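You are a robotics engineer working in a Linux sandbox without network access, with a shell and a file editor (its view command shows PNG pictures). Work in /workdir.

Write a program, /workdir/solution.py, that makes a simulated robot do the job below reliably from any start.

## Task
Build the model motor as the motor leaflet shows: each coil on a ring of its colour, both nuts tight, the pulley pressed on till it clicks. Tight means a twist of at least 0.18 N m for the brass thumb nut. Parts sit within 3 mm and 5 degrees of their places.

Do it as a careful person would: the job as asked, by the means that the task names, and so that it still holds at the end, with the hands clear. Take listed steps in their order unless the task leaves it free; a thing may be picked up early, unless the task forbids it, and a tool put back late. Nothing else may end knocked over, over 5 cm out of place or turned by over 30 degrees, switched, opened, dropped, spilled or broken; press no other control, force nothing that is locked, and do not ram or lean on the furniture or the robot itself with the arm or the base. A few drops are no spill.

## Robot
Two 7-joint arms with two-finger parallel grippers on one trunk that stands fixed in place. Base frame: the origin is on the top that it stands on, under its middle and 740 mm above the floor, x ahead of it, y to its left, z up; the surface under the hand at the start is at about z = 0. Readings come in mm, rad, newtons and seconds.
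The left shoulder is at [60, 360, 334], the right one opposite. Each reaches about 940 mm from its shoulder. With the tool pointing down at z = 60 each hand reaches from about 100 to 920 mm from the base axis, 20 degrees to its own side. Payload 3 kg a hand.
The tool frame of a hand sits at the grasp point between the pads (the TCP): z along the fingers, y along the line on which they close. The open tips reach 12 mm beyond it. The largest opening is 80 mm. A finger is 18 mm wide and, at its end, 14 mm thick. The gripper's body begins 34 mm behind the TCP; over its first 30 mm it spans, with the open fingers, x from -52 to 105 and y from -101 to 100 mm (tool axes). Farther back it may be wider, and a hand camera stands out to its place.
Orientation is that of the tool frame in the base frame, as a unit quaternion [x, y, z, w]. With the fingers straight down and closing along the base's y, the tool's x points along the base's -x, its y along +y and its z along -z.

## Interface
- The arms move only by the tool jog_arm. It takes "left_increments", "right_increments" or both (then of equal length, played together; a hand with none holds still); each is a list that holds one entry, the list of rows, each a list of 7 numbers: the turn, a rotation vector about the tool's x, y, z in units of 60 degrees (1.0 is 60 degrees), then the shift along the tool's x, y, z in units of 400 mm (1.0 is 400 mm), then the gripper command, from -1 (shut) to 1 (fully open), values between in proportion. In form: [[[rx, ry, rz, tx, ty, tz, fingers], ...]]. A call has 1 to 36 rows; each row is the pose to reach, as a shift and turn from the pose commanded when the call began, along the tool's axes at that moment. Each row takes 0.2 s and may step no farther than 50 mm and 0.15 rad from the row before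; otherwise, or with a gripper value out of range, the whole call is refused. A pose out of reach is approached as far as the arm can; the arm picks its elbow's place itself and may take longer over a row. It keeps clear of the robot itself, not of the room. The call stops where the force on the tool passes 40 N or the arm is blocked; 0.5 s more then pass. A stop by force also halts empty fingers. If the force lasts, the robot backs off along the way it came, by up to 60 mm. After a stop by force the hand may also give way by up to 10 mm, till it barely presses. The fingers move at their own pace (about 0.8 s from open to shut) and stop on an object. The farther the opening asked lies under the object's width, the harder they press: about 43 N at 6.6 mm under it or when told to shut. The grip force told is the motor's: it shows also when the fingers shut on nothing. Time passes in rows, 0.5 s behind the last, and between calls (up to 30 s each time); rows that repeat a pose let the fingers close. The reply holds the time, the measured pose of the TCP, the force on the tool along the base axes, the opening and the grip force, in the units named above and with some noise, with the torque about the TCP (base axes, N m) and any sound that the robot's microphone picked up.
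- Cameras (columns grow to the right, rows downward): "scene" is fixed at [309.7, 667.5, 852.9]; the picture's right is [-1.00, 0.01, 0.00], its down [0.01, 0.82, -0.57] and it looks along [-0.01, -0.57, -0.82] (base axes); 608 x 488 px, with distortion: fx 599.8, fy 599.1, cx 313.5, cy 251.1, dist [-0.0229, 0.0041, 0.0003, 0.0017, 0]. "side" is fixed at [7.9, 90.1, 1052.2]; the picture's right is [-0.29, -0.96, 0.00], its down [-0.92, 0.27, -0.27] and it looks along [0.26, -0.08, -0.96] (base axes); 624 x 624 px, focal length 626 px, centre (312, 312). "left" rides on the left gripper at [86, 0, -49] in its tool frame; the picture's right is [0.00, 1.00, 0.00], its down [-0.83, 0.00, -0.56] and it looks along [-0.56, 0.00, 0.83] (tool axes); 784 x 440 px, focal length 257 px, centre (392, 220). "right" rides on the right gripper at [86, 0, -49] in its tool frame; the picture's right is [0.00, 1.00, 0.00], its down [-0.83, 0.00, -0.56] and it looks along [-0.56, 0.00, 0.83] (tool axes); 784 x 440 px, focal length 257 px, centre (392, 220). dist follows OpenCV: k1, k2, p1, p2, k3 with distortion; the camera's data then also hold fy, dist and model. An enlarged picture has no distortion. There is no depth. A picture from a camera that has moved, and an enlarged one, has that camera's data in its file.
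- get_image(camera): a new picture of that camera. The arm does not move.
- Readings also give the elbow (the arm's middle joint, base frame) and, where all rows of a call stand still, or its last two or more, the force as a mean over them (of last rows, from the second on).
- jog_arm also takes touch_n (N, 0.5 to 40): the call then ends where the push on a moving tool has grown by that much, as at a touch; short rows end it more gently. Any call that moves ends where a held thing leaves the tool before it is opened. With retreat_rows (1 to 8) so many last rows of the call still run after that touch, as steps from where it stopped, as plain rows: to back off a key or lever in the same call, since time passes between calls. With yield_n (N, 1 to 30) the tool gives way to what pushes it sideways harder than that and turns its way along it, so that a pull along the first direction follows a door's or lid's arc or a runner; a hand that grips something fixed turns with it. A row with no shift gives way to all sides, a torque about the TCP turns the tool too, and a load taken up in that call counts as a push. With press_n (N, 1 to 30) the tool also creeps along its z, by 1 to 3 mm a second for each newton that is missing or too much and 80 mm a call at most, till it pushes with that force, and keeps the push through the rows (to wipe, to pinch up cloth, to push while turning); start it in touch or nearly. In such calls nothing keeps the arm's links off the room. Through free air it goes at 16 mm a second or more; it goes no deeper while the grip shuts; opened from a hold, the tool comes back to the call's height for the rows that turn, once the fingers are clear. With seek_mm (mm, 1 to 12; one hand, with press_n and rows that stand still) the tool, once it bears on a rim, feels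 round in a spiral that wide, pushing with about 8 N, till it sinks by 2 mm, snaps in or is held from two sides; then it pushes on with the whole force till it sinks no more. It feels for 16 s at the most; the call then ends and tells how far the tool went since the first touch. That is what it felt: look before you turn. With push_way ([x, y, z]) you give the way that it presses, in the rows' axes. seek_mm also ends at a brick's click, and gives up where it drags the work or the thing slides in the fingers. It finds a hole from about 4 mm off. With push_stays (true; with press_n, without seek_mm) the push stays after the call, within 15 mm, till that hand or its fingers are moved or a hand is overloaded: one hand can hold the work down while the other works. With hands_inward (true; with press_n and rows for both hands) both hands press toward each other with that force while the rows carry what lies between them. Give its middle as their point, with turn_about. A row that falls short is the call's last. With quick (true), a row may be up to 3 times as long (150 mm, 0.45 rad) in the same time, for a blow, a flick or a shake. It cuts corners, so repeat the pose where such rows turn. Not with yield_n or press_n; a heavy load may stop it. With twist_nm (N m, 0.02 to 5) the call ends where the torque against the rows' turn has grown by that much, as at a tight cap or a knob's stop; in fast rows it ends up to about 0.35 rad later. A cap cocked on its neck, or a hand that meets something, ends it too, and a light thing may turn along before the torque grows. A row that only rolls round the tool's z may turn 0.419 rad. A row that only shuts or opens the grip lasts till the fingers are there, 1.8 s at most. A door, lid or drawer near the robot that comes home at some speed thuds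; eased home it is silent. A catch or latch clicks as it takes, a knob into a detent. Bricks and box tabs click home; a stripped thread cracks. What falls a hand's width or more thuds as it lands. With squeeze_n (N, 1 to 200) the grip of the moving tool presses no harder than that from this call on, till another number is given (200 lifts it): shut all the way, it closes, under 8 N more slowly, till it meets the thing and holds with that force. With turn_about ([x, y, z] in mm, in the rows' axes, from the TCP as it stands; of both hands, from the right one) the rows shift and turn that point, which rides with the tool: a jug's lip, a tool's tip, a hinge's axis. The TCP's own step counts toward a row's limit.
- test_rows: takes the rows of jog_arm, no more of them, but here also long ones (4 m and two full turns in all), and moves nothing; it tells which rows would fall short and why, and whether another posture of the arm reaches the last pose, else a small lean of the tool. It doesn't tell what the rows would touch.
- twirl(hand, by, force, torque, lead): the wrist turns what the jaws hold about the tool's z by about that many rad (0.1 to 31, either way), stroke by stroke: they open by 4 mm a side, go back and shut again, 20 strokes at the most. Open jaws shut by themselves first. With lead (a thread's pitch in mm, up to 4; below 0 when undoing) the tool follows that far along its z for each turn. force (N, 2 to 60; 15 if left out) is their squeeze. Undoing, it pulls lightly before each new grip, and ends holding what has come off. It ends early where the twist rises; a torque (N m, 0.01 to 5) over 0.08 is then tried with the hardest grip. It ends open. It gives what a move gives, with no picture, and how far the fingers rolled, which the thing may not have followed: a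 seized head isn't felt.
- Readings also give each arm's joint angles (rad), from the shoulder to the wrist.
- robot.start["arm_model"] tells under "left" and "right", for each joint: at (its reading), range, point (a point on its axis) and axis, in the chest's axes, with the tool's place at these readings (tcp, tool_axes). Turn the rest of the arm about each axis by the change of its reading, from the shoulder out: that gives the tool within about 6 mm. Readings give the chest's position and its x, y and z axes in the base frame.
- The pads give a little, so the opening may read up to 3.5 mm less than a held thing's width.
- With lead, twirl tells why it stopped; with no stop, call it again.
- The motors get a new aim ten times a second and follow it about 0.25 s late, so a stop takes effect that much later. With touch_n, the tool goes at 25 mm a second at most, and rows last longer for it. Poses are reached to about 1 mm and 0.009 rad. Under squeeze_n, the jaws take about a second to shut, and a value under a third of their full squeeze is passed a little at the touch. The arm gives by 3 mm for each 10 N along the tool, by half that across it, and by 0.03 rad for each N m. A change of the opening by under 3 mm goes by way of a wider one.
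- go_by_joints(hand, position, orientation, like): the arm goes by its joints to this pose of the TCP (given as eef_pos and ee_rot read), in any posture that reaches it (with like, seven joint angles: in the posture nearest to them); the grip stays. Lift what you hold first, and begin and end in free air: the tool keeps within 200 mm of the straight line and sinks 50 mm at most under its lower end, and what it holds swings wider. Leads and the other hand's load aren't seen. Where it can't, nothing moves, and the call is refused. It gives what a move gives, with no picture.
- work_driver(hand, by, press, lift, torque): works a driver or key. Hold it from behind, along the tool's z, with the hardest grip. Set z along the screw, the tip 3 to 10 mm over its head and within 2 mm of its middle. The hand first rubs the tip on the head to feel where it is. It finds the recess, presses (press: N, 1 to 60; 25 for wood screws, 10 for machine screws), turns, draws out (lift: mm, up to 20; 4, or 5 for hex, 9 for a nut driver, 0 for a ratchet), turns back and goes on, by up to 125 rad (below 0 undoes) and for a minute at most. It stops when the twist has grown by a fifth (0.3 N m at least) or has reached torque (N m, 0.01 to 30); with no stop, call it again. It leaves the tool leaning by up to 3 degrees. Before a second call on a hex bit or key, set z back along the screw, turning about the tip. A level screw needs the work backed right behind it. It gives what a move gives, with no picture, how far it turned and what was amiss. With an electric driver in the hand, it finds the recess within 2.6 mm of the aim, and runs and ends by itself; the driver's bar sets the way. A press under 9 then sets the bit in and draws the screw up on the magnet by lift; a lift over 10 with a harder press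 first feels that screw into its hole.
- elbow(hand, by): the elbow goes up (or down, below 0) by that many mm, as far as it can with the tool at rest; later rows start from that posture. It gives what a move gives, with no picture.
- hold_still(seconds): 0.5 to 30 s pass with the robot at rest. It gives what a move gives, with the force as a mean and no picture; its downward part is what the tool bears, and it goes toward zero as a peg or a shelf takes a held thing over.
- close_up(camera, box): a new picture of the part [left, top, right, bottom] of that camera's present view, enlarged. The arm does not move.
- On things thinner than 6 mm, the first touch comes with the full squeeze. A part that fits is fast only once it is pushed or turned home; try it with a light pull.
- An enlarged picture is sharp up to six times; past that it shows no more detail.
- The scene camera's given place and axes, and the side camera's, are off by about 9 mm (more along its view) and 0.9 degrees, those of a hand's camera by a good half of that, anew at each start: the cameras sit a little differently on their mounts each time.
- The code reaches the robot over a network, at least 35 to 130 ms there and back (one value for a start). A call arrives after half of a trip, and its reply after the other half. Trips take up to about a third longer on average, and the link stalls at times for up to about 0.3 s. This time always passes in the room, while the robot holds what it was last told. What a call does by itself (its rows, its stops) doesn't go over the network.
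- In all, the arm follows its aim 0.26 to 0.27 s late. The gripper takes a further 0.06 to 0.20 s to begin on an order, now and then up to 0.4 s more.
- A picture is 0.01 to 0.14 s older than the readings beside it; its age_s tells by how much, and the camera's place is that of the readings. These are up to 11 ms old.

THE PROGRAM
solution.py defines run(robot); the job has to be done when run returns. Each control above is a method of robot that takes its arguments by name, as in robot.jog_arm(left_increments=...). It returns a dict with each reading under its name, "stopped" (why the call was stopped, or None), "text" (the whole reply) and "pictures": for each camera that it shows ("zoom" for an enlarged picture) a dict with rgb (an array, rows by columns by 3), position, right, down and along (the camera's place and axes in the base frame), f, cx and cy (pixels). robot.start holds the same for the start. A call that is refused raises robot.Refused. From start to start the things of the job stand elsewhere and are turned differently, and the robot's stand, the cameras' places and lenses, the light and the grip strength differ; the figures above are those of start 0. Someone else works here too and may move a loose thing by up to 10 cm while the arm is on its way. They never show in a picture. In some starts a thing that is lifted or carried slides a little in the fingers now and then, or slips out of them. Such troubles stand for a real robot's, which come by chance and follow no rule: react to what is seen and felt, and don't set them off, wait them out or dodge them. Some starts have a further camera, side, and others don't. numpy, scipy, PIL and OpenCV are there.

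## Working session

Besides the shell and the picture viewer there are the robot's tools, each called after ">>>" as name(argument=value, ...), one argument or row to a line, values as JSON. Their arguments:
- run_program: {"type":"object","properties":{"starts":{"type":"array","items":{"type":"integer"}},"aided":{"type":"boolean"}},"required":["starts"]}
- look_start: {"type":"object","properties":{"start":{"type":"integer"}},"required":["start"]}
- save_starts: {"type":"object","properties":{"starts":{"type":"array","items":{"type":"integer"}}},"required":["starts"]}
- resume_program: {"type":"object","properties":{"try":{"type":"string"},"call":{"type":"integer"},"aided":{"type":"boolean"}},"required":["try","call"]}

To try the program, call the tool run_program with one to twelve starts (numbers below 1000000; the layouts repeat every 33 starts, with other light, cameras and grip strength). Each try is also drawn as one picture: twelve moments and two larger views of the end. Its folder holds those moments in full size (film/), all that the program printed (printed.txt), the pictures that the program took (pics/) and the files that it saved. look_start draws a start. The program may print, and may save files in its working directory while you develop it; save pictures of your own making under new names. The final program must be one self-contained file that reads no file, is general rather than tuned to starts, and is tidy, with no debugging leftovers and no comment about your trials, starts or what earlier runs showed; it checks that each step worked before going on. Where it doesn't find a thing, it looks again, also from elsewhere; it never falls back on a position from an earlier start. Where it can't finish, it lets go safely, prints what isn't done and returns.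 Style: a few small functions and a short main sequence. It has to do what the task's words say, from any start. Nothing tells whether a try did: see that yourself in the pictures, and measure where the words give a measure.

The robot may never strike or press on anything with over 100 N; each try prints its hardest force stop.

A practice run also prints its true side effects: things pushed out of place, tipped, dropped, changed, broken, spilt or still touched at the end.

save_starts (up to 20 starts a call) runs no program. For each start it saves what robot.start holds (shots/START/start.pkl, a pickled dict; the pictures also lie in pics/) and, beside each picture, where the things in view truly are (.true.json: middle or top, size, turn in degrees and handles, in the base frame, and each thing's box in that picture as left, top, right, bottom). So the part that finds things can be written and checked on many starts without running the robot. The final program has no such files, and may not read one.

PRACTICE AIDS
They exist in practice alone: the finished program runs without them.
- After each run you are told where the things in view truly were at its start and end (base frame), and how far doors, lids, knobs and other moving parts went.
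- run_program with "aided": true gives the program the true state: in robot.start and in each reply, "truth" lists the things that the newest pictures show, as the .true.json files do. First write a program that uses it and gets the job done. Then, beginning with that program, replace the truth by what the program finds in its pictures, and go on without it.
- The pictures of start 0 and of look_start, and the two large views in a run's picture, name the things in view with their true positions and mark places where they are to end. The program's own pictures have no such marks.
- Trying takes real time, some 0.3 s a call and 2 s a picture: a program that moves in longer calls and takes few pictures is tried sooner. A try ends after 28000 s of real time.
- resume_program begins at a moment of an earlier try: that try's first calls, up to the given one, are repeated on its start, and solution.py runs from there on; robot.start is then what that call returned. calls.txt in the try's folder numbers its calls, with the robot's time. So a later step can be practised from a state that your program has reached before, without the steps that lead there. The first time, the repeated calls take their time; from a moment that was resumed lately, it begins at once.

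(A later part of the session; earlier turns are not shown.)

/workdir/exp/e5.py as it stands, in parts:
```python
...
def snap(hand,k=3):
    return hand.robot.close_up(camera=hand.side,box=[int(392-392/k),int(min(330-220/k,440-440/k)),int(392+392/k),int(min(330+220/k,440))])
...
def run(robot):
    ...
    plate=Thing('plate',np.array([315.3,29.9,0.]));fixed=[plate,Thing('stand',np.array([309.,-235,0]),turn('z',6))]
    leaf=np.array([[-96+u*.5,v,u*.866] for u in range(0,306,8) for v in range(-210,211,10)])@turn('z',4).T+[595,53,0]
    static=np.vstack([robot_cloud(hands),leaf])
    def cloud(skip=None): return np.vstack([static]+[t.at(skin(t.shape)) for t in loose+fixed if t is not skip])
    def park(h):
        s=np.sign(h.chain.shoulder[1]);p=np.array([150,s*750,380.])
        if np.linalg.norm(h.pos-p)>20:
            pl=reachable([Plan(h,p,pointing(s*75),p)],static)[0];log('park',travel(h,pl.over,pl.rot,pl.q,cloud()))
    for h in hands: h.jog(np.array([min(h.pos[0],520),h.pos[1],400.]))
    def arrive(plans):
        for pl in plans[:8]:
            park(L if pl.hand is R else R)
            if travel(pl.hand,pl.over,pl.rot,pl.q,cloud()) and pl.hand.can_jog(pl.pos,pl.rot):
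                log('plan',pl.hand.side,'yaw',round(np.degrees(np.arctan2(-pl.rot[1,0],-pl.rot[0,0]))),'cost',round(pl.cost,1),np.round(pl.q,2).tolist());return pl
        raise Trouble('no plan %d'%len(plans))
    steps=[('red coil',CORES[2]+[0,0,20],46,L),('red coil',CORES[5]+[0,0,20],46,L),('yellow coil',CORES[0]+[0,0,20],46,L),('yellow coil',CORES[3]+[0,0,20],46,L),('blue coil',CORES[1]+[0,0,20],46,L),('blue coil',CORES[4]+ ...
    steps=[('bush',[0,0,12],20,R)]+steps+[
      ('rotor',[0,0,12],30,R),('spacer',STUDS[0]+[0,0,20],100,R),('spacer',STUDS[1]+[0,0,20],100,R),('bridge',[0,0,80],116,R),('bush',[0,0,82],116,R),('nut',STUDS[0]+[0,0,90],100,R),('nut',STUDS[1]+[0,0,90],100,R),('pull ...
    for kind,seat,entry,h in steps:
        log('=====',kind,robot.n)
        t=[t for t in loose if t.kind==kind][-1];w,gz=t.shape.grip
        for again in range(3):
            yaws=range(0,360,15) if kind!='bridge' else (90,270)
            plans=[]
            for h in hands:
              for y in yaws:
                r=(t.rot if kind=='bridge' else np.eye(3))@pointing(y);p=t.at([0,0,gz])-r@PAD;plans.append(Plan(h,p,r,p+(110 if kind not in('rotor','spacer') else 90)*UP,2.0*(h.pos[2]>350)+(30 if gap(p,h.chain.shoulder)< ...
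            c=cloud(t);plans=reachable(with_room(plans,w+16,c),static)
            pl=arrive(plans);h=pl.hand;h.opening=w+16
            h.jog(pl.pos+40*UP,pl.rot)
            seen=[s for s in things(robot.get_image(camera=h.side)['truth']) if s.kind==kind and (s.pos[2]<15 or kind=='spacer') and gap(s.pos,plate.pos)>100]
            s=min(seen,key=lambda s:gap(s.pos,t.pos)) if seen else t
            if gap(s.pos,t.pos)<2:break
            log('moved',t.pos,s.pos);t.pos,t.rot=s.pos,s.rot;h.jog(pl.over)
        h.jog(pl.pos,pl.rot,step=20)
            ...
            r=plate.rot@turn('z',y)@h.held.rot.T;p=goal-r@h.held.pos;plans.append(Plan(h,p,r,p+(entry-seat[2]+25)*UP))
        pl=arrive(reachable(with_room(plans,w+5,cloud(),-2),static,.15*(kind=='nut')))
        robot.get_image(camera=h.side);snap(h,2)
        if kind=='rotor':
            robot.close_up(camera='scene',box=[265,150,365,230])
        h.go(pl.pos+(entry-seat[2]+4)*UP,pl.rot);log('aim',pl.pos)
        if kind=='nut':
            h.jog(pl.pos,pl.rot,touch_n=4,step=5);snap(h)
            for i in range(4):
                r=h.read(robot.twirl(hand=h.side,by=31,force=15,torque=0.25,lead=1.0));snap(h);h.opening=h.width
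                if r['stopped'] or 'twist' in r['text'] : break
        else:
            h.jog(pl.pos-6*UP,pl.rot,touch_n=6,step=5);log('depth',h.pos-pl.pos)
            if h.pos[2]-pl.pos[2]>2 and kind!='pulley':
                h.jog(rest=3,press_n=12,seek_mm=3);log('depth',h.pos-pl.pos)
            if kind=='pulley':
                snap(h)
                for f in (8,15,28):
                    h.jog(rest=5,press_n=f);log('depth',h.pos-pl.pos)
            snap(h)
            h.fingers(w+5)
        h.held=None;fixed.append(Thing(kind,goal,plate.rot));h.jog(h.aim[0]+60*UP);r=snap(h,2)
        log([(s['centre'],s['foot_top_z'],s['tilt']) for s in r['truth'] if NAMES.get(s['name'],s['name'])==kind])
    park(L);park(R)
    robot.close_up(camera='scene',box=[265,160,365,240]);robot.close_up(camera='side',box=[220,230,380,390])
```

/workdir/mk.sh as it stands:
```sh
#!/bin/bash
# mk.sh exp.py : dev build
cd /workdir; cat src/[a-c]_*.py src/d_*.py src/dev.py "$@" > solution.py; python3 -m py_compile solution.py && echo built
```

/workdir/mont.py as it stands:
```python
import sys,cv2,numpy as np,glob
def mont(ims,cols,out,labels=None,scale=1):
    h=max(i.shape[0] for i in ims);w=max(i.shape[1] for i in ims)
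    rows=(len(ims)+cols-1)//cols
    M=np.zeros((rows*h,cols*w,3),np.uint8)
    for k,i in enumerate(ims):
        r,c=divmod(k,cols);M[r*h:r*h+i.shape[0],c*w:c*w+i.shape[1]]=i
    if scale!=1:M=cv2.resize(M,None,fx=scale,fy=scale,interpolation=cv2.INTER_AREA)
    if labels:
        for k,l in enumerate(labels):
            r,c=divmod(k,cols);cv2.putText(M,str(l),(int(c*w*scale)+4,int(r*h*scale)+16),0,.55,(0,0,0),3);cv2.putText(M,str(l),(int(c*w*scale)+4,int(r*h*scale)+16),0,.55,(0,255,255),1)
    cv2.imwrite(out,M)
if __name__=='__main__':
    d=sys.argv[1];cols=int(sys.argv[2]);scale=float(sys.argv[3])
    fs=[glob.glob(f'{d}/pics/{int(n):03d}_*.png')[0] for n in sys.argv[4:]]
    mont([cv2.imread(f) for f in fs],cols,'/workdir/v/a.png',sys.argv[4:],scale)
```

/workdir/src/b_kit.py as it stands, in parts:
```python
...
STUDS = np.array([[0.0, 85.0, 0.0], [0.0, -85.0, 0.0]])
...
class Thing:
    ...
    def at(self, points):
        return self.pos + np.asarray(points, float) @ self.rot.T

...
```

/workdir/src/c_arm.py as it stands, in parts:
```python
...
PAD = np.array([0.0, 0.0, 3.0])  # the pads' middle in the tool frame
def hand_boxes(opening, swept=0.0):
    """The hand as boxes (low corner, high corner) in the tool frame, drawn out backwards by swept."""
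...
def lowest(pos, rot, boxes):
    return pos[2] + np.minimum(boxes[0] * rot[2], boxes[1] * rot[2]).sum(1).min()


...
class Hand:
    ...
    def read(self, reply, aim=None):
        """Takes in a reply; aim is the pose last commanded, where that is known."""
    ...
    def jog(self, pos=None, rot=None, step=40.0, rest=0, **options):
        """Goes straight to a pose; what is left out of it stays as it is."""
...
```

```bash
cd /workdir; grep -v -E "close_up|get_image|test_rows" runs/013_start0/log.txt | grep -E "=====|plan|depth|seek|moved|park" | cut -c1-250; tail -22 runs/013_start0/log.txt | cut -c1-170
```

```text
===== bush 2
park True
plan left yaw -30 cost 5.7 [1.32, 0.16, -0.02, 2.48, 0.01, 0.51, 0.76]
moved [192. -99.   0.] [181. -61.   0.]
plan left yaw -45 cost 3.1 [1.28, 0.07, 0.01, 2.61, -0.0, 0.47, 0.51]
moved [181. -61.   0.] [173. -30.   0.]
plan left yaw -150 cost 4.0 [1.39, -0.01, -0.1, 2.71, -0.0, 0.44, -1.33]
plan left yaw -119 cost 17.0 [1.0, 0.23, -0.07, 2.66, 0.07, 0.26, -1.21]
depth [0.2 0.3 7.1]
  #28 t32.4 jog_arm l [0. 0. 0.] {'press_n': 12, 'seek_mm': 3} -> [315.0, 29.8, 32.6] F[-1.0, -0.9, -0.5] T0.05 w23.0 g43.1  ['the left tool went since the first touch: [0.5, 0.5, 0.1]', 'stopped in row 4 (left hand): it sank and bears again, or is h
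depth [ 0.3  1.  -0.1]
===== red coil 32
park True
plan right yaw 180 cost 5.4 [1.27, 0.46, -0.03, 1.98, 0.02, 0.7, -1.91]
plan right yaw 122 cost 8.3 [1.18, 0.27, -0.1, 2.44, 0.07, 0.44, -1.11]
depth [0.2 0.2 0. ]
===== red coil 54
park True
plan left yaw -15 cost 6.2 [0.0, 0.05, 0.08, 2.62, -0.01, 0.47, -0.17]
plan left yaw -59 cost 7.1 [0.87, 0.22, 0.05, 2.53, -0.03, 0.4, -0.08]
depth [-0.  -0.1 23.7]
  #70 t86.3 jog_arm l [0. 0. 0.] {'press_n': 12, 'seek_mm': 3} -> [335.4, -5.7, 44.3] F[-1.5, 0.7, 4.8] T-0.02 w29.1 g42.5  ['the left tool went since the first touch: [-1.4, 1.7, 0.0]', 'stopped in row 4 (left hand): it sank and bears again, or is h
depth [-1.4  1.7  0.1]
===== yellow coil 74
plan left yaw 60 cost 3.3 [-0.01, -0.02, -0.07, 2.72, -0.0, 0.45, 0.97]
plan left yaw -127 cost 9.0 [0.89, 0.19, -0.06, 2.58, 0.02, 0.38, -1.4]
depth [ 0.1 -0.1 25.4]
  #89 t106.6 jog_arm l [0. 0. 0.] {'press_n': 12, 'seek_mm': 3} -> [359.4, 32.3, 44.2] F[-0.3, 0.3, -0.4] T-0.04 w29.2 g43.1  ['the left tool went since the first touch: [-0.3, 1.8, -24.2]', 'stopped in row 4 (left hand): it sank and bears again, or 
depth [-0.4  1.9  0.1]
===== yellow coil 93
park True
plan right yaw 45 cost 5.4 [1.36, 0.29, 0.0, 2.25, -0.0, 0.6, 0.58]
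plan right yaw 48 cost 9.2 [1.05, 0.19, 0.02, 2.58, -0.02, 0.38, 0.25]
depth [-0.6  0.9 -0.1]
===== blue coil 113
  #114 go_by_joints right REFUSED it found no way there; nothing moved [237. 322. 190.] [1.34, 0.62, -0.03, 1.54, 0.02, 0.98, 0.78]
  #115 go_by_joints right REFUSED it found no way there; nothing moved [237. 322. 260.] [1.34, 0.55, -0.03, 1.48, 0.02, 1.12, 0.78]
  #116 go_by_joints right REFUSED it found no way there; nothing moved [237. 322. 340.] [1.34, 0.5, -0.04, 1.34, 0.02, 1.3, 0.78]
  #117 go_by_joints right REFUSED it found no way there; nothing moved [237. 322. 420.] [1.34, 0.52, -0.04, 1.11, 0.02, 1.51, 0.78]
  #117 go_by_joints right REFUSED it found no way there; nothing moved [237. 322. 134.] [1.32, 0.7, -0.01, 1.55, 0.01, 0.88, -2.09]
  #117 go_by_joints right REFUSED it found no way there; nothing moved [237. 322. 190.] [1.32, 0.62, -0.01, 1.54, 0.01, 0.98, -2.09]
  #117 go_by_joints right REFUSED it found no way there; nothing moved [237. 322. 260.] [1.32, 0.55, -0.01, 1.48, 0.01, 1.12, -2.09]
  #117 go_by_joints right REFUSED it found no way there; nothing moved [237. 322. 340.] [1.32, 0.5, -0.01, 1.34, 0.01, 1.3, -2.09]
  #117 go_by_joints right REFUSED it found no way there; nothing moved [237. 322. 420.] [1.32, 0.52, -0.01, 1.11, 0.01, 1.51, -2.09]
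  #117 go_by_joints right REFUSED it found no way there; nothing moved [237. 322. 134.] [1.38, 0.71, -0.07, 1.55, 0.06, 0.88, -1.6]
  #117 go_by_joints right REFUSED it found no way there; nothing moved [237. 322. 190.] [1.38, 0.63, -0.08, 1.54, 0.05, 0.98, -1.59]
  #117 go_by_joints right REFUSED it found no way there; nothing moved [237. 322. 260.] [1.38, 0.55, -0.08, 1.48, 0.05, 1.12, -1.59]
  #117 go_by_joints right REFUSED it found no way there; nothing moved [237. 322. 340.] [1.38, 0.5, -0.09, 1.34, 0.04, 1.3, -1.59]
  #117 go_by_joints right REFUSED it found no way there; nothing moved [237. 322. 420.] [1.38, 0.52, -0.09, 1.11, 0.05, 1.51, -1.58]
  #117 go_by_joints right REFUSED it found no way there; nothing moved [237. 322. 134.] [1.4, 0.71, -0.11, 1.55, 0.09, 0.88, -1.35]
  #117 go_by_joints right REFUSED it found no way there; nothing moved [237. 322. 190.] [1.41, 0.63, -0.11, 1.54, 0.08, 0.98, -1.35]
  #117 go_by_joints right REFUSED it found no way there; nothing moved [237. 322. 260.] [1.41, 0.55, -0.12, 1.47, 0.07, 1.12, -1.34]
  #117 go_by_joints right REFUSED it found no way there; nothing moved [237. 322. 340.] [1.41, 0.51, -0.13, 1.34, 0.06, 1.3, -1.33]
  #117 go_by_joints right REFUSED it found no way there; nothing moved [237. 322. 420.] [1.4, 0.52, -0.13, 1.11, 0.07, 1.51, -1.33]
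  #117 go_by_joints right REFUSED it found no way there; nothing moved [237. 322. 134.] [1.35, 0.7, -0.04, 1.55, 0.04, 0.88, -1.85]
  #117 go_by_joints right REFUSED it found no way there; nothing moved [237. 322. 190.] [1.35, 0.62, -0.04, 1.54, 0.03, 0.98, -1.84]
  #117 go_by_joints right REFUSED it found no way there; nothing moved [237. 322. 260.] [1.35, 0.55, -0.05, 1.48, 0.03, 1.12, -1.84]
  #117 go_by_joints right REFUSED it found no way there; nothing moved [237. 322. 340.] [1.35, 0.5, -0.05, 1.34, 0.03, 1.3, -1.84]
  #117 go_by_joints right REFUSED it found no way there; nothing moved [237. 322. 420.] [1.35, 0.52, -0.05, 1.11, 0.03, 1.51, -1.84]
  #117 go_by_joints right REFUSED it found no way there; nothing moved [237. 322. 134.] [1.29, 0.7, 0.03, 1.55, -0.02, 0.88, -2.34]
  #117 go_by_joints right REFUSED it found no way there; nothing moved [237. 322. 190.] [1.29, 0.62, 0.03, 1.54, -0.02, 0.98, -2.34]
  #117 go_by_joints right REFUSED it found no way there; nothing moved [237. 322. 260.] [1.29, 0.55, 0.03, 1.48, -0.02, 1.12, -2.34]
  #117 go_by_joints right REFUSED it found no way there; nothing moved [237. 322. 340.] [1.29, 0.5, 0.04, 1.34, -0.02, 1.3, -2.34]
  #117 go_by_joints right REFUSED it found no way there; nothing moved [237. 322. 420.] [1.29, 0.52, 0.04, 1.11, -0.02, 1.51, -2.34]
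  #117 go_by_joints right REFUSED it found no way there; nothing moved [237. 322. 134.] [1.38, 0.71, -0.08, 1.55, 0.07, 0.88, 1.02]
  #117 go_by_joints right REFUSED it found no way there; nothing moved [237. 322. 190.] [1.39, 0.63, -0.09, 1.54, 0.06, 0.98, 1.02]
  #117 go_by_joints right REFUSED it found no way there; nothing moved [237. 322. 260.] [1.39, 0.55, -0.1, 1.48, 0.06, 1.12, 1.02]
  #117 go_by_joints right REFUSED it found no way there; nothing moved [237. 322. 134.] [1.43, 0.71, -0.14, 1.55, 0.12, 0.89, -1.11]
  #117 go_by_joints right REFUSED it found no way there; nothing moved [237. 322. 190.] [1.44, 0.63, -0.15, 1.54, 0.11, 0.98, -1.1]
  #117 go_by_joints right REFUSED it found no way there; nothing moved [237. 322. 260.] [1.44, 0.55, -0.16, 1.47, 0.09, 1.12, -1.09]
  #117 go_by_joints right REFUSED it found no way there; nothing moved [237. 322. 340.] [1.45, 0.51, -0.17, 1.34, 0.09, 1.3, -1.09]
  #117 go_by_joints right REFUSED it found no way there; nothing moved [237. 322. 420.] [1.44, 0.52, -0.18, 1.11, 0.09, 1.51, -1.08]
  #117 go_by_joints right REFUSED it found no way there; nothing moved [237. 322. 190.] [1.41, 0.63, -0.11, 1.54, 0.08, 0.98, -1.35]
  #117 go_by_joints right REFUSED it found no way there; nothing moved [237. 322. 260.] [1.41, 0.55, -0.12, 1.47, 0.07, 1.12, -1.34]
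  #117 go_by_joints right REFUSED it found no way there; nothing moved [237. 322. 340.] [1.41, 0.51, -0.13, 1.34, 0.06, 1.3, -1.33]
  #117 go_by_joints right REFUSED it found no way there; nothing moved [237. 322. 420.] [1.4, 0.52, -0.13, 1.11, 0.07, 1.51, -1.33]
  #117 go_by_joints right REFUSED it found no way there; nothing moved [237. 322. 134.] [1.35, 0.7, -0.04, 1.55, 0.04, 0.88, -1.85]
  #117 go_by_joints right REFUSED it found no way there; nothing moved [237. 322. 190.] [1.35, 0.62, -0.04, 1.54, 0.03, 0.98, -1.84]
  #117 go_by_joints right REFUSED it found no way there; nothing moved [237. 322. 260.] [1.35, 0.55, -0.05, 1.48, 0.03, 1.12, -1.84]
  #117 go_by_joints right REFUSED it found no way there; nothing moved [237. 322. 340.] [1.35, 0.5, -0.05, 1.34, 0.03, 1.3, -1.84]
  #117 go_by_joints right REFUSED it found no way there; nothing moved [237. 322. 420.] [1.35, 0.52, -0.05, 1.11, 0.03, 1.51, -1.84]
  #117 go_by_joints right REFUSED it found no way there; nothing moved [237. 322. 134.] [1.29, 0.7, 0.03, 1.55, -0.02, 0.88, -2.34]
  #117 go_by_joints right REFUSED it found no way there; nothing moved [237. 322. 190.] [1.29, 0.62, 0.03, 1.54, -0.02, 0.98, -2.34]
  #117 go_by_joints right REFUSED it found no way there; nothing moved [237. 322. 260.] [1.29, 0.55, 0.03, 1.48, -0.02, 1.12, -2.34]
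  #117 go_by_joints right REFUSED it found no way there; nothing moved [237. 322. 340.] [1.29, 0.5, 0.04, 1.34, -0.02, 1.3, -2.34]
  #117 go_by_joints right REFUSED it found no way there; nothing moved [237. 322. 420.] [1.29, 0.52, 0.04, 1.11, -0.02, 1.51, -2.34]
  #117 go_by_joints right REFUSED it found no way there; nothing moved [237. 322. 134.] [1.38, 0.71, -0.08, 1.55, 0.07, 0.88, 1.02]
  #117 go_by_joints right REFUSED it found no way there; nothing moved [237. 322. 190.] [1.39, 0.63, -0.09, 1.54, 0.06, 0.98, 1.02]
  #117 go_by_joints right REFUSED it found no way there; nothing moved [237. 322. 260.] [1.39, 0.55, -0.1, 1.48, 0.06, 1.12, 1.02]
  #117 go_by_joints right REFUSED it found no way there; nothing moved [237. 322. 134.] [1.43, 0.71, -0.14, 1.55, 0.12, 0.89, -1.11]
  #117 go_by_joints right REFUSED it found no way there; nothing moved [237. 322. 190.] [1.44, 0.63, -0.15, 1.54, 0.11, 0.98, -1.1]
  #117 go_by_joints right REFUSED it found no way there; nothing moved [237. 322. 260.] [1.44, 0.55, -0.16, 1.47, 0.09, 1.12, -1.09]
  #117 go_by_joints right REFUSED it found no way there; nothing moved [237. 322. 340.] [1.45, 0.51, -0.17, 1.34, 0.09, 1.3, -1.09]
  #117 go_by_joints right REFUSED it found no way there; nothing moved [237. 322. 420.] [1.44, 0.52, -0.18, 1.11, 0.09, 1.51, -1.08]
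```

```bash
cd /workdir; sed -i "s#import pickle;robot.start\['arm_model'\]=pickle.load(open('/workdir/shots/0/start.pkl','rb'))\['arm_model'\];##" exp/e5.py; ./mk.sh exp/e5.py
```

```text
built
```

>>> resume_program(
  try="013_start0",
  call=112,
  aided=true,
)

```text
start 0: the program crashed; ended at 279 s after 135 calls; force stops 0; side effects: none; picture: runs/014_start0/film.png
truly, at the start (base frame, mm): red coil middle [493.0, 323.0, 12.0], turned -106.0 degrees; yellow coil middle [172.0, 171.0, 12.0], turned -48.0 degrees; blue coil middle [297.0, 331.0, 12.0], turned 114.0 degrees; red coil middle [259.0, 221.0, 12.0], turned -152.0 degrees; yellow coil middle [462.0, 393.0, 12.0], turned -53.0 degrees; blue coil middle [237.0, 322.0, 12.0], turned -76.0 degrees; spacer tube middle [251.0, -303.0, 50.0], turned -84.0 degrees; spacer tube middle [354.0, -155.0, 50.0], turned -84.0 degrees; bronze bush middle [460.0, -228.0, 9.0], turned 97.0 degrees; magnet rotor middle [342.0, -253.0, 56.0], turned -84.0 degrees; bearing bridge middle [435.0, 255.0, 5.0], turned -90.0 degrees; bronze bush middle [192.0, -99.0, 9.0], turned 90.0 degrees; brass thumb nut middle [197.0, 35.0, 8.0], turned -42.0 degrees; brass thumb nut middle [436.0, 1.0, 8.0], turned -90.0 degrees; belt pulley middle [251.0, 396.0, 8.0], turned 7.0 degrees; motor leaflet middle [595.0, 53.0, 133.0], turned -86.0 degrees
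truly, at the end (base frame, mm): yellow coil middle [270.0, 31.0, 32.0], turned -45.0 degrees; blue coil middle [292.0, -6.0, 32.0], turned -27.0 degrees; red coil middle [293.0, 69.0, 32.0], turned 150.0 degrees; yellow coil middle [359.0, 31.0, 32.0], turned 121.0 degrees; blue coil middle [336.0, 70.0, 32.0], turned -75.0 degrees; spacer tube middle [315.0, -55.0, 50.0], turned -33.0 degrees; spacer tube middle [314.0, 118.0, 50.0], turned -108.0 degrees; bronze bush middle [460.0, -228.0, 9.0], turned 97.0 degrees; magnet rotor middle [315.0, 31.0, 66.0], turned -74.0 degrees; bearing bridge middle [435.0, 255.0, 5.0], turned -90.0 degrees; brass thumb nut middle [197.0, 35.0, 8.0], turned -42.0 degrees; brass thumb nut middle [436.0, 1.0, 8.0], turned -90.0 degrees; belt pulley middle [251.0, 396.0, 8.0], turned 7.0 degrees; motor base middle [314.0, 31.0, 50.0], turned -90.0 degrees; rotor stand middle [310.0, -235.0, 17.0], turned -84.0 degrees; blue knurled nut middle [175.0, -754.0, 91.0], turned -90.0 degrees
Traceback (most recent call last):
  File "solution.py", line 473, in run
    pl=arrive(plans);h=pl.hand;h.opening=w+16
  File "solution.py", line 459, in arrive
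    raise Trouble('no plan %d'%len(plans))
<run_path>.Trouble: no plan 0
```

```bash
cd /workdir; grep -E "=====|plan|depth|seek|moved|park|REFUSED|twirl|press_n|^\[" runs/014_start0/log.txt | cut -c1-420 | head -90
```

```text
['blue coil', 'blue coil', 'spacer', 'spacer', 'bush', 'rotor', 'bridge', 'nut', 'nut', 'pulley']
===== blue coil 1
  #2 go_by_joints right REFUSED it found no way there; nothing moved [238. 322. 134.] [1.27, 0.79, -0.01, 1.38, 0.25, 1.13, 0.88]
  #2 go_by_joints right REFUSED it found no way there; nothing moved [238. 322. 134.] [1.27, 0.72, -0.01, 1.54, 0.34, 0.93, -1.82]
  #2 go_by_joints right REFUSED it found no way there; nothing moved [238. 322. 134.] [0.93, 0.73, 0.4, 1.62, -0.01, 0.79, -1.38]
  #2 go_by_joints right REFUSED it found no way there; nothing moved [238. 322. 134.] [1.24, 0.79, 0.04, 1.38, 0.21, 1.12, -2.25]
  #2 go_by_joints right REFUSED it found no way there; nothing moved [238. 322. 134.] [1.36, 0.72, -0.12, 1.53, 0.42, 0.95, 1.27]
  #2 go_by_joints right REFUSED it found no way there; nothing moved [238. 323. 134.] [1.22, 0.86, 0.1, 1.24, 0.05, 1.27, -2.66]
  #2 go_by_joints right REFUSED it found no way there; nothing moved [237. 322. 134.] [1.34, 0.7, -0.03, 1.55, 0.02, 0.88, 0.78]
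  #2 go_by_joints right REFUSED it found no way there; nothing moved [237. 322. 134.] [1.29, 0.7, 0.03, 1.55, -0.02, 0.88, -2.34]
  #4 go_by_joints right REFUSED it found no way there; nothing moved [238. 323. 134.] [1.18, 1.05, 0.08, 0.92, 0.26, 1.58, -2.48]
plan right yaw 165 tilt 30 cost 12.6 [0.76, 0.85, 0.58, 1.51, 0.12, 0.94, -1.77]
plan right yaw 166 tilt 30 cost 14.8 [0.84, 0.42, 0.03, 2.16, 0.59, 0.9, -2.48]
depth [-0.4  0.2 -0.2]
[([297.0, 331.0, 12.0], [0.0, 24.0], 0), ([336.0, 69.0, 32.0], [20.0, 44.0], 0)]
===== blue coil 24
  #25 go_by_joints right REFUSED it found no way there; nothing moved [297. 331. 134.] [1.27, 0.79, -0.04, 1.4, 0.03, 0.95, -1.92]
  #25 go_by_joints right REFUSED it found no way there; nothing moved [297. 331. 134.] [1.18, 0.79, 0.08, 1.4, -0.07, 0.95, -0.03]
  #25 go_by_joints right REFUSED it found no way there; nothing moved [297. 331. 134.] [1.09, 0.8, 0.19, 1.4, -0.17, 0.96, -2.86]
  #25 go_by_joints right REFUSED it found no way there; nothing moved [297. 331. 134.] [0.97, 0.83, 0.36, 1.4, -0.32, 0.98, -3.05]
  #25 go_by_joints right REFUSED it found no way there; nothing moved [297. 331. 134.] [1.34, 0.79, -0.14, 1.4, 0.12, 0.95, 1.18]
  #25 go_by_joints right REFUSED it found no way there; nothing moved [297. 331. 134.] [0.8, 0.9, 0.6, 1.38, -0.54, 1.03, -3.2]
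  #25 go_by_joints right REFUSED it found no way there; nothing moved [297. 331. 134.] [1.58, 0.85, -0.46, 1.39, 0.41, 0.99, 1.56]
  #25 go_by_joints right REFUSED it found no way there; nothing moved [298. 331. 134.] [1.19, 0.81, -0.0, 1.36, 0.31, 1.02, -1.86]
  #25 go_by_joints right REFUSED it found no way there; nothing moved [298. 331. 134.] [1.16, 0.96, 0.07, 1.08, 0.11, 1.32, -2.5]
plan right yaw 135 tilt 15 cost 7.3 [0.89, 0.78, 0.38, 1.53, -0.03, 0.77, -1.18]
plan right yaw -9 tilt 15 cost 13.2 [2.07, 0.26, -0.99, 2.71, -0.16, 0.21, 1.42]
depth [-0.3  0.8  0.1]
[([292.0, -7.0, 32.0], [20.0, 44.0], 0), ([336.0, 69.0, 32.0], [20.0, 44.0], 0)]
===== rotor 46
park True
plan left yaw -30 tilt 0 cost 5.1 [1.14, 0.55, -0.0, 1.7, 0.0, 0.89, 0.61]
plan left yaw -21 tilt 0 cost 2.8 [0.91, -0.0, -0.0, 2.68, 0.01, 0.47, 0.54]
depth [ 0.2 -0.3  1.9]
[([315.0, 31.0, 66.0], [14.0, 118.0], 0)]
===== spacer 71
plan left yaw -30 tilt 0 cost 2.7 [1.05, 0.36, 0.0, 2.06, -0.0, 0.73, 0.53]
plan left yaw -51 tilt 0 cost 10.0 [0.77, -0.3, -0.01, 2.87, -0.0, 0.57, -0.12]
depth [-0.1 -0.1 78.3]
  #86 t246.5 jog_arm l [0. 0. 0.] {'press_n': 12, 'seek_mm': 3, 'push_way': [0.0036108697977533036, -0.001719461808453954, 0.9999920025032165]} -> [313.8, 118.3, 71.5] F[3.9, -8.0, 0.6] T-0.01 w15.0 g43.3  ['the left tool went since the first touch: [-0.8, 1.4, 0.0]']
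depth [-0.5  1.9 -0.2]
[([251.0, -303.0, 50.0], [20.0, 80.0], 0), ([314.0, 118.0, 50.0], [20.0, 80.0], 0)]
===== spacer 90
  #91 go_by_joints left REFUSED it found no way there; nothing moved [ 251. -303.  200.] [1.32, 0.57, -0.03, 1.61, 0.02, 0.97, -1.86]
  #91 go_by_joints left REFUSED it found no way there; nothing moved [ 251. -303.  162.] [1.18, 0.62, 0.13, 1.62, -0.1, 0.9, -0.48]
  #91 go_by_joints left REFUSED it found no way there; nothing moved [ 251. -303.  162.] [1.31, 0.62, -0.02, 1.63, 0.02, 0.9, 0.76]
  #91 go_by_joints left REFUSED it found no way there; nothing moved [ 251. -303.  162.] [1.15, 0.62, 0.16, 1.62, -0.12, 0.9, -2.83]
  #91 go_by_joints left REFUSED it found no way there; nothing moved [ 251. -303.  162.] [1.02, 0.64, 0.32, 1.62, -0.24, 0.92, -3.02]
  #91 go_by_joints left REFUSED it found no way there; nothing moved [ 251. -303.  162.] [0.83, 0.7, 0.56, 1.61, -0.44, 0.96, -3.17]
  #91 go_by_joints left REFUSED it found no way there; nothing moved [ 252. -303.  162.] [1.24, 0.74, 0.01, 1.38, 0.18, 1.22, 0.64]
plan left yaw -120 tilt 15 cost 7.4 [0.98, 0.57, 0.31, 1.8, 0.05, 0.62, -0.91]
plan left yaw -66 tilt 15 cost 8.4 [0.74, 0.02, 0.28, 2.61, 0.12, 0.26, -0.24]
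depth [-0.2  0.2 77.9]
  #106 t276.9 jog_arm l [0. 0. 0.] {'press_n': 12, 'seek_mm': 3, 'push_way': [0.25904121783138795, 0.0023064382232624026, 0.9658635140676728]} -> [314.2, -53.0, 70.9] F[-0.1, -0.6, 2.3] T-0.03 w14.9 g42.8  
depth [-0.2 -0.2 -0.2]
[([315.0, -55.0, 50.0], [20.0, 80.0], 0), ([314.0, 118.0, 50.0], [20.0, 80.0], 0)]
===== bridge 110
```

```bash
cd /workdir; python3 - <<'E'
s=open('exp/e5.py').read()
s=s.replace("for y,tl in [(y,tl) for y in yaws for tl in ((0,15,-15,30,-30,45) if kind!='nut' else (0,))]:","for y,tl,of in [(y,tl,of) for y in yaws for tl in ((0,15,-15,30,-30,45) if kind!='nut' else (0,)) for of in ((0,30,-30,55,-55) if kind=='bridge' else (0,))]:")
s=s.replace("p=t.at([0,0,gz])","p=t.at([0,of,gz])").replace("+abs(tl)*.25","+abs(tl)*.25+abs(of)*.05").replace("FROM=5","FROM=10")
s=s.replace("('rotor',[0,0,12]","('rotor',[0,0,14]").replace("[0,0,80],116,R),('bush',[0,0,82],116,R)","[0,0,80],118,R),('bush',[0,0,82],118,R)").replace("[0,0,103],116","[0,0,105],118")
s=s.replace("[314.8,30.8,0.]","[314.5,31.3,0.]")
open('exp/e5.py','w').write(s)
E
./mk.sh exp/e5.py; tail -3 runs/014_start0/calls.txt
```

```text
built
220 278.2 s jog_arm
221 279.1 s jog_arm
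222 279.2 s close_up
```

>>> resume_program(
  try="014_start0",
  call=221,
  aided=true,
)

```text
start 0: the program crashed; ended at 741 s after 96 calls; force stops 0; side effects: none; picture: runs/015_start0/film.png
truly, at the start (base frame, mm): red coil middle [493.0, 323.0, 12.0], turned -106.0 degrees; yellow coil middle [172.0, 171.0, 12.0], turned -48.0 degrees; blue coil middle [297.0, 331.0, 12.0], turned 114.0 degrees; red coil middle [259.0, 221.0, 12.0], turned -152.0 degrees; yellow coil middle [462.0, 393.0, 12.0], turned -53.0 degrees; blue coil middle [237.0, 322.0, 12.0], turned -76.0 degrees; spacer tube middle [251.0, -303.0, 50.0], turned -84.0 degrees; spacer tube middle [354.0, -155.0, 50.0], turned -84.0 degrees; bronze bush middle [460.0, -228.0, 9.0], turned 97.0 degrees; magnet rotor middle [342.0, -253.0, 56.0], turned -84.0 degrees; bearing bridge middle [435.0, 255.0, 5.0], turned -90.0 degrees; bronze bush middle [192.0, -99.0, 9.0], turned 90.0 degrees; brass thumb nut middle [197.0, 35.0, 8.0], turned -42.0 degrees; brass thumb nut middle [436.0, 1.0, 8.0], turned -90.0 degrees; belt pulley middle [251.0, 396.0, 8.0], turned 7.0 degrees; motor leaflet middle [595.0, 53.0, 133.0], turned -86.0 degrees
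truly, at the end (base frame, mm): yellow coil middle [270.0, 31.0, 32.0], turned -45.0 degrees; red coil middle [292.0, 69.0, 32.0], turned 150.0 degrees; yellow coil middle [358.0, 31.0, 32.0], turned 120.0 degrees; blue coil middle [335.0, 69.0, 32.0], turned -75.0 degrees; spacer tube middle [313.0, -55.0, 50.0], turned -33.0 degrees; spacer tube middle [314.0, 117.0, 50.0], turned -106.0 degrees; bronze bush middle [314.0, 31.0, 91.0], turned 165.0 degrees; magnet rotor middle [314.0, 31.0, 66.0], turned -75.0 degrees; bearing bridge middle [314.0, 31.0, 85.0], turned -90.0 degrees; brass thumb nut middle [313.0, -55.0, 97.0], turned 93.0 degrees; brass thumb nut middle [314.0, 117.0, 97.0], turned 55.0 degrees; plug-in indicator middle [315.0, 481.0, 33.0], turned 90.0 degrees; plug-in link middle [370.0, 481.0, 30.0], turned 90.0 degrees; grooved parts holder middle [315.0, 515.0, 13.0], turned -90.0 degrees; blue knurled nut middle [175.0, -754.0, 91.0], turned -90.0 degrees; blue knurled nut middle [175.0, -846.0, 91.0], turned -90.0 degrees
Traceback (most recent call last):
  File "solution.py", line 473, in run
    pl=arrive(plans);h=pl.hand;h.opening=w+16
  File "solution.py", line 459, in arrive
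    raise Trouble('no plan %d'%len(plans))
<run_path>.Trouble: no plan 17
```

```bash
cd /workdir; grep -E "=====|plan|depth|seek|moved|park|twirl|press_n|^\[|touch" runs/015_start0/log.txt | sed -e "s/'push_way': \[[^]]*\]//" | cut -c1-520 | head -90
```

```text
['bush', 'bridge', 'nut', 'nut', 'pulley']
===== bridge 1
plan left yaw -90 tilt 0 cost 7.5 [0.22, -0.05, -0.09, 2.8, -0.01, 0.39, -1.43]
plan left yaw -90 tilt 0 cost 4.3 [0.83, -0.17, -0.01, 2.81, -0.01, 0.5, -0.74]
  #16 t274.1 jog_arm l [ 0.  -0.1 48. ] {'touch_n': 6} -> [314.9, 85.9, 93.7] F[0.5, -0.5, -1.2] T-0.02 w31.7 g43.1  ['stopped in row 10 (left hand): TOUCH']
depth [ 0.6 -0.1 -0. ]
[([314.0, 31.0, 85.0], [80.0, 90.0], 0)]
===== bush 20
plan left yaw 180 tilt 0 cost 2.8 [0.97, 0.73, -0.0, 1.52, 0.0, 0.89, -2.17]
plan left yaw -112 tilt 0 cost 16.5 [0.93, -0.08, -0.02, 2.68, -0.0, 0.54, -1.04]
  #34 t291.8 jog_arm l [ 0.2 -0.2 46. ] {'touch_n': 6} -> [314.7, 31.0, 102.9] F[0.0, -0.6, -0.3] T-0.01 w22.9 g42.6  ['stopped in row 10 (left hand): TOUCH']
depth [ 0.3 -0.3 -0.1]
[([315.0, 31.0, 91.0], [82.0, 100.0], 0), ([314.0, 31.0, 21.0], [12.0, 30.0], 0)]
===== nut 38
plan left yaw -45 tilt 0 cost 8.7 [0.69, 0.26, 0.07, 2.33, -0.03, 0.55, -0.0]
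plan left yaw -15 tilt 0 cost 12.0 [0.77, -0.18, -0.0, 2.88, -0.0, 0.45, 0.51]
  #52 t305.8 jog_arm l [-0. -0. 14.] {'touch_n': 4} -> [314.3, 116.2, 115.1] F[-0.6, 0.2, 1.3] T0.0 w24.5 g42.9  ['stopped in row 3 (left hand): TOUCH']
  #54 t372.4 twirl l  {'by': 31, 'force': 15, 'torque': 0.25, 'lead': 1.0} -> [314.3, 117.3, 110.3] F[-0.8, 0.8, 0.5] T0.0 w39.0 g0.0  ['fingers rolled: 19.548', 'strokes: 7']
  #56 t436.6 twirl l  {'by': 31, 'force': 15, 'torque': 0.25, 'lead': 1.0} -> [313.9, 117.5, 106.3] F[-0.3, -0.3, 0.2] T0.01 w39.0 g0.0  ['fingers rolled: 15.533', 'strokes: 6']
  #58 t485.6 twirl l  {'by': 31, 'force': 15, 'torque': 0.25, 'lead': 1.0} -> [314.2, 117.0, 105.3] F[-0.4, -0.4, 0.5] T-0.01 w39.8 g0.1  ['fingers rolled: 6.807', 'strokes: 5', 'stopped: the twist at the wrist rose to the torque asked for']
[([197.0, 35.0, 8.0], [0.0, 15.0], 0), ([314.0, 117.0, 97.0], [90.0, 105.0], 0)]
===== nut 61
park True
plan right yaw 30 tilt 0 cost 9.4 [1.26, 0.03, -0.02, 2.67, 0.0, 0.44, 0.71]
plan right yaw 27 tilt 0 cost 8.6 [0.88, -0.06, -0.0, 2.73, 0.01, 0.46, 0.4]
  #76 t504.8 jog_arm r [ 0.  -0.1 14. ] {'touch_n': 4} -> [314.9, -54.0, 114.5] F[0.7, -1.5, -0.1] T-0.01 w24.6 g43.0  ['stopped in row 3 (right hand): TOUCH']
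  #78 t569.3 twirl r  {'by': 31, 'force': 15, 'torque': 0.25, 'lead': 1.0} -> [313.6, -54.8, 113.2] F[0.1, 1.1, -0.6] T0.05 w39.1 g0.1  ['fingers rolled: 16.93', 'strokes: 6']
  #80 t633.9 twirl r  {'by': 31, 'force': 15, 'torque': 0.25, 'lead': 1.0} -> [313.9, -55.3, 108.9] F[0.3, -0.4, 0.6] T-0.03 w39.1 g0.0  ['fingers rolled: 15.708', 'strokes: 6']
  #82 t709.8 twirl r  {'by': 31, 'force': 15, 'torque': 0.25, 'lead': 1.0} -> [313.5, -55.1, 107.5] F[-0.8, -0.3, -0.3] T0.0 w39.6 g0.1  ['fingers rolled: 14.521', 'strokes: 7', 'stopped: the twist at the wrist rose to the torque asked for']
[([313.0, -55.0, 97.0], [90.0, 105.0], 0), ([314.0, 117.0, 97.0], [90.0, 105.0], 0)]
===== pulley 85
  #86 go_by_joints right REFUSED it found no way there; nothing moved [251. 396. 124.] [1.23, 1.02, 0.17, 1.02, -0.16, 1.11, -0.71]
park True
```

```bash
cd /workdir; grep -A40 "===== pulley" runs/015_start0/log.txt | cut -c1-250; python3 mont.py runs/015_start0 3 0.62 $(ls runs/015_start0/pics | grep png | grep -v -E "^00[01]" | cut -c1-3 | sed -n '2,22p' | tr '\n' ' '); ls runs/015_start0/pics | grep png | tr '\n' ' '
```

```text
===== pulley 85
  #86 t713.2 go_by_joints r   -> [312.3, -54.9, 420.2] F[0.0, -0.1, -0.2] T0.0 w39.6 g0.0 dq 0.01 
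  #86 go_by_joints right REFUSED it found no way there; nothing moved [251. 396. 124.] [1.23, 1.02, 0.17, 1.02, -0.16, 1.11, -0.71]
  #87 t718.2 go_by_joints r   -> [150.0, -750.0, 379.6] F[-0.9, -0.7, 0.8] T0.04 w39.6 g0.2 dq 0.00 
park True
  #88 t722.5 go_by_joints l   -> [250.8, 395.5, 123.2] F[-0.3, -0.4, 0.4] T0.02 w39.8 g0.0 dq 0.05 
  #89 test_rows l  ["left hand would fall short: row 1, 2, 3 (row 1: the arm would meet the robot's body; short by 24.0 mm and 0.0 rad; no clear posture reaches the last pose from here; it does with the tool turned by [-0.14, 0.227, 0.0] rad about th
  #90 t730.5 go_by_joints l   -> [251.5, 396.1, 123.2] F[0.1, -0.1, 0.2] T-0.04 w39.8 g0.0 dq 0.10 
  #91 test_rows l  ['left hand would fall short: row 3 (row 3: joint 1 at its end (1 is at the shoulder); short by 33.0 mm and 0.0 rad; another posture of the arm reaches the last pose)']
  #92 t739.6 go_by_joints l   -> [251.0, 396.1, 123.5] F[0.7, 0.1, -0.2] T-0.02 w39.8 g0.1 dq 0.07 
  #93 test_rows l  ["left hand would fall short: row 2, 3 (row 2: the arm can't take that pose from this posture; short by 11.0 mm and 0.0 rad; another posture of the arm reaches the last pose)"]
  #94 t741.0 go_by_joints l   -> [251.6, 395.8, 123.2] F[0.4, -0.9, 0.5] T0.0 w39.8 g0.1 dq 0.02 
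  #95 test_rows l  ["left hand would fall short: row 1, 2, 3 (row 1: the arm would meet the robot's body; short by 27.0 mm and 0.0 rad; no clear posture reaches the last pose from here; it does with the tool turned by [-0.07, 0.244, 0.0] rad about th
255_side.png 259_left.png 264_zoom.png 268_left.png 269_zoom.png 272_zoom.png 275_zoom.png 280_left.png 284_zoom.png 287_left.png 288_zoom.png 291_zoom.png 294_zoom.png 299_left.png 303_zoom.png 306_left.png 307_zoom.png 310_zoom.png 313_zoom.png 316_zoom.png 319_zoom.png 321_zoom.png 326_right.png 330_zoom.png 333_right.png 334_zoom.png 337_zoom.png 340_zoom.png 343_zoom.png 346_zoom.png 348_zoom.png 
```

View /workdir/v/a.png

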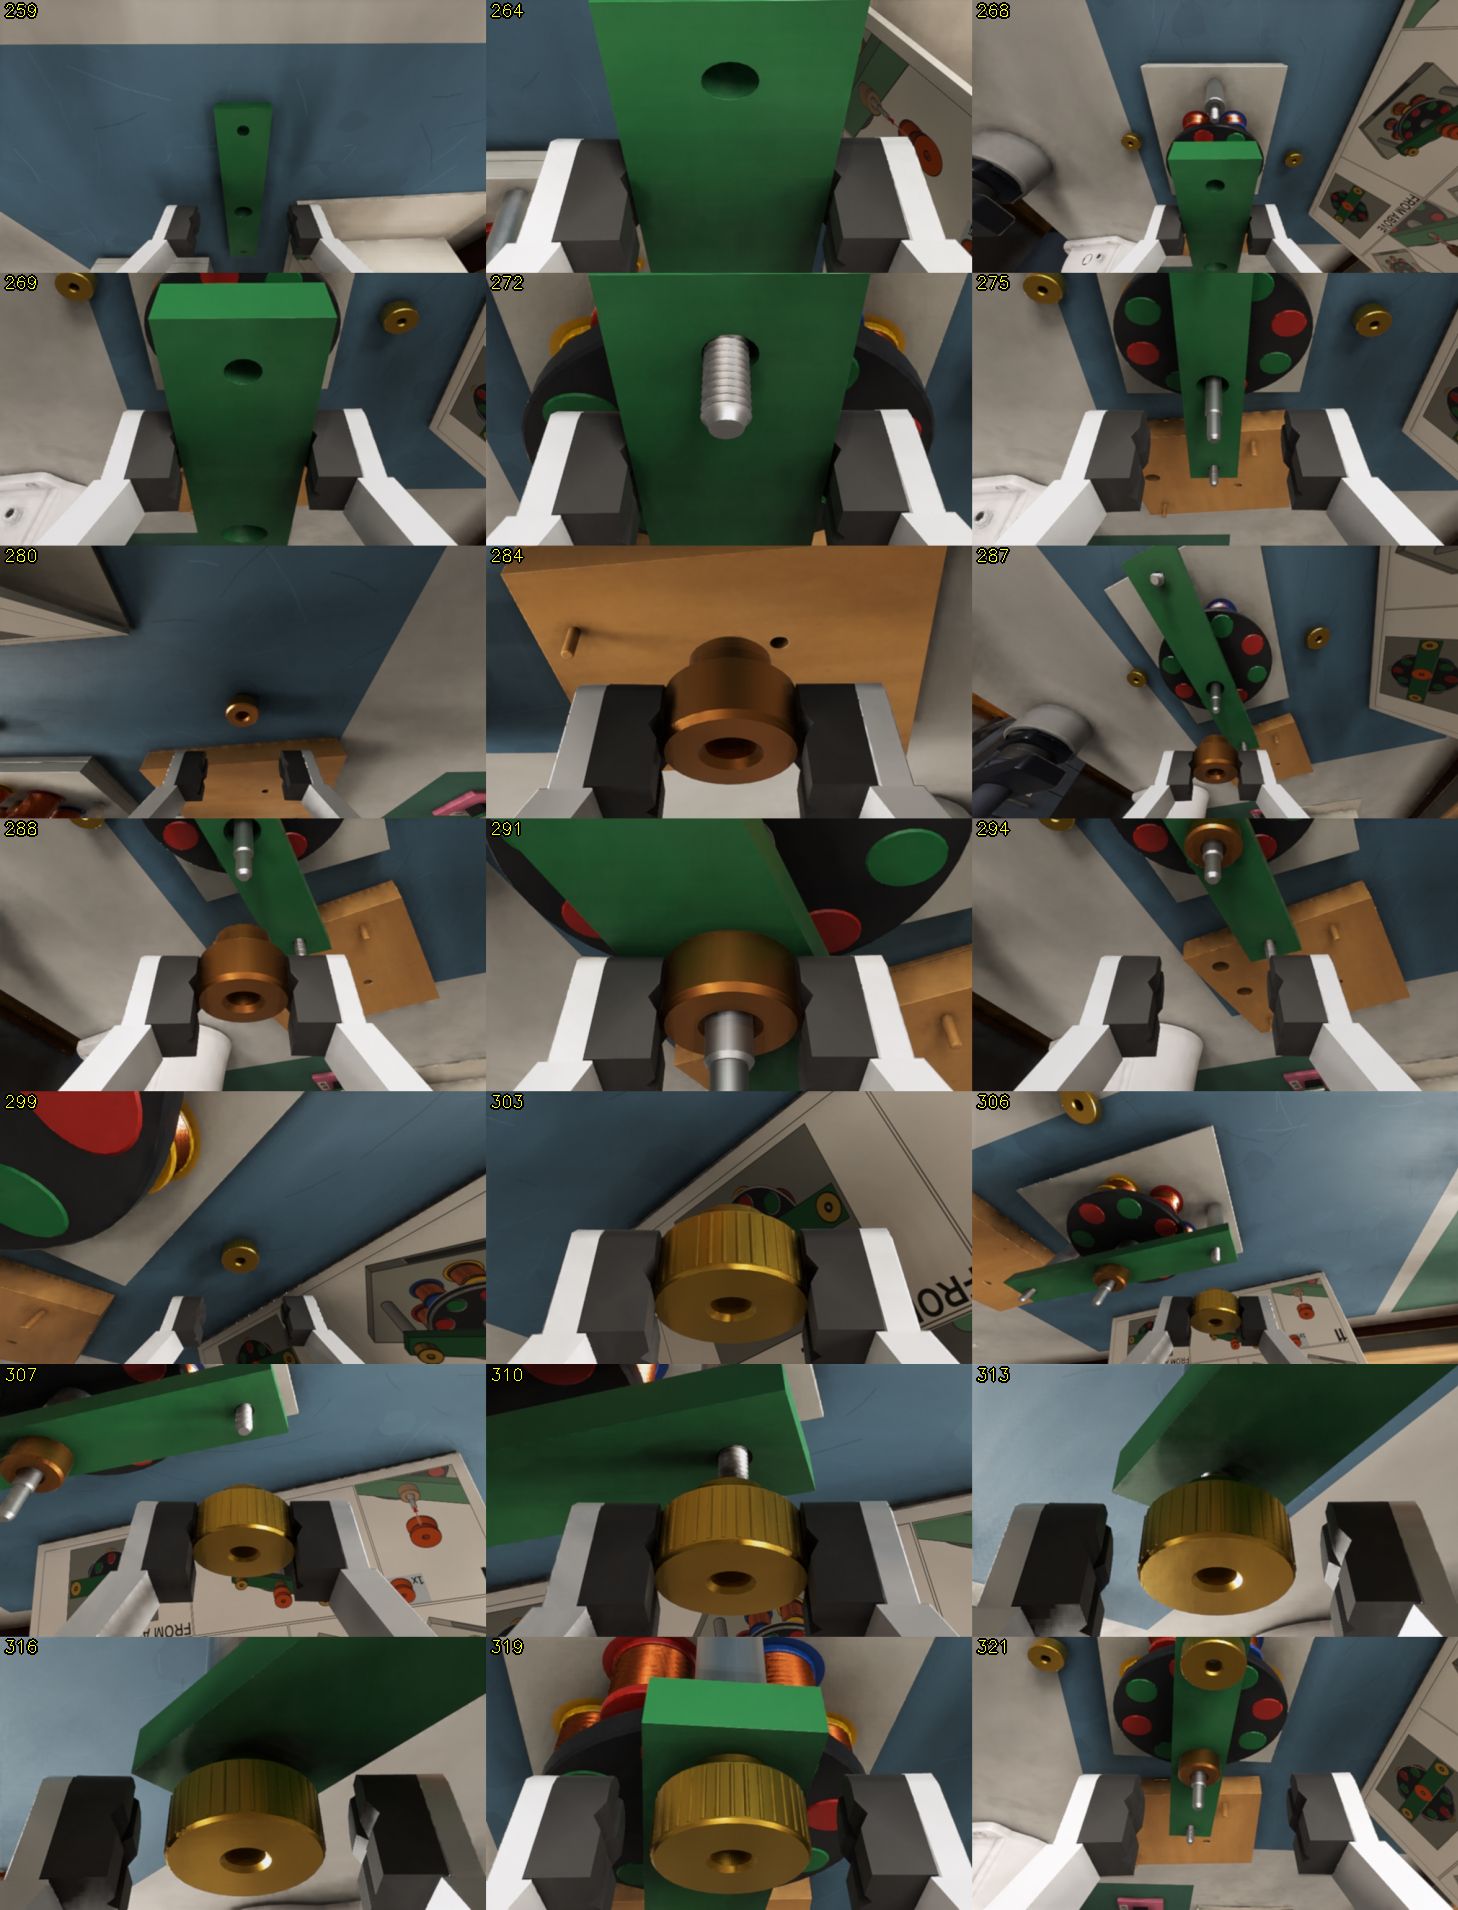

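```bash
cd /workdir
python3 - <<'E'
s=open('exp/e5.py').read()
s=s.replace("FROM=10","FROM=0")
a=s.index("    steps=[('red coil'");b=s.index("    for kind,seat,entry,h in steps")
s=s[:a]+"""    for h in hands: h.jog(np.array([min(h.pos[0],520),h.pos[1],400.]))
    steps=[('pulley',np.array([342-314.5,-253-31.3,95]),108,R),('spacer',STUDS[0]+[0,0,20],100,R),('bridge',[0,0,80],118,R),('nut',STUDS[0]+[0,0,90],100,R)]
"""+s[b:]
s=s.replace("p=t.at([0,of,gz])-r@PAD;","p=t.at([0,of,gz])-r@PAD;p[2]+=max(0,1.5-lowest(p,r,hand_boxes(w)));")
s=s.replace("""            for i in range(4):
                r=h.read(robot.twirl(hand=h.side,by=31,force=15,torque=0.25,lead=1.0));snap(h);h.opening=h.width
                if r['stopped'] or 'twist' in r['text'] : break""","""            for i in range(5):
                r=h.read(robot.twirl(hand=h.side,by=31,force=25,torque=0.25,lead=1.25));snap(h);h.opening=h.width
                if r['stopped'] or 'twist' in r['text'] : break
            for tq in (.25,.35,.5,.7,1.0):
                r=h.read(robot.twirl(hand=h.side,by=3,force=40,torque=tq,lead=1.25));h.opening=h.width""")
s=s.replace("for f in (8,15,28):","for f in (6,10,15,20,28):")
s=s.replace("    steps=[('pulley'","    steps=[('pulley'").replace(",('bridge',[0,0,80],118,R)",",('spacer',STUDS[1]+[0,0,20],100,R),('bridge',[0,0,80],118,R)")
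open('exp/e7.py','w').write(s)
E
./mk.sh exp/e7.py
```

```text
built
```

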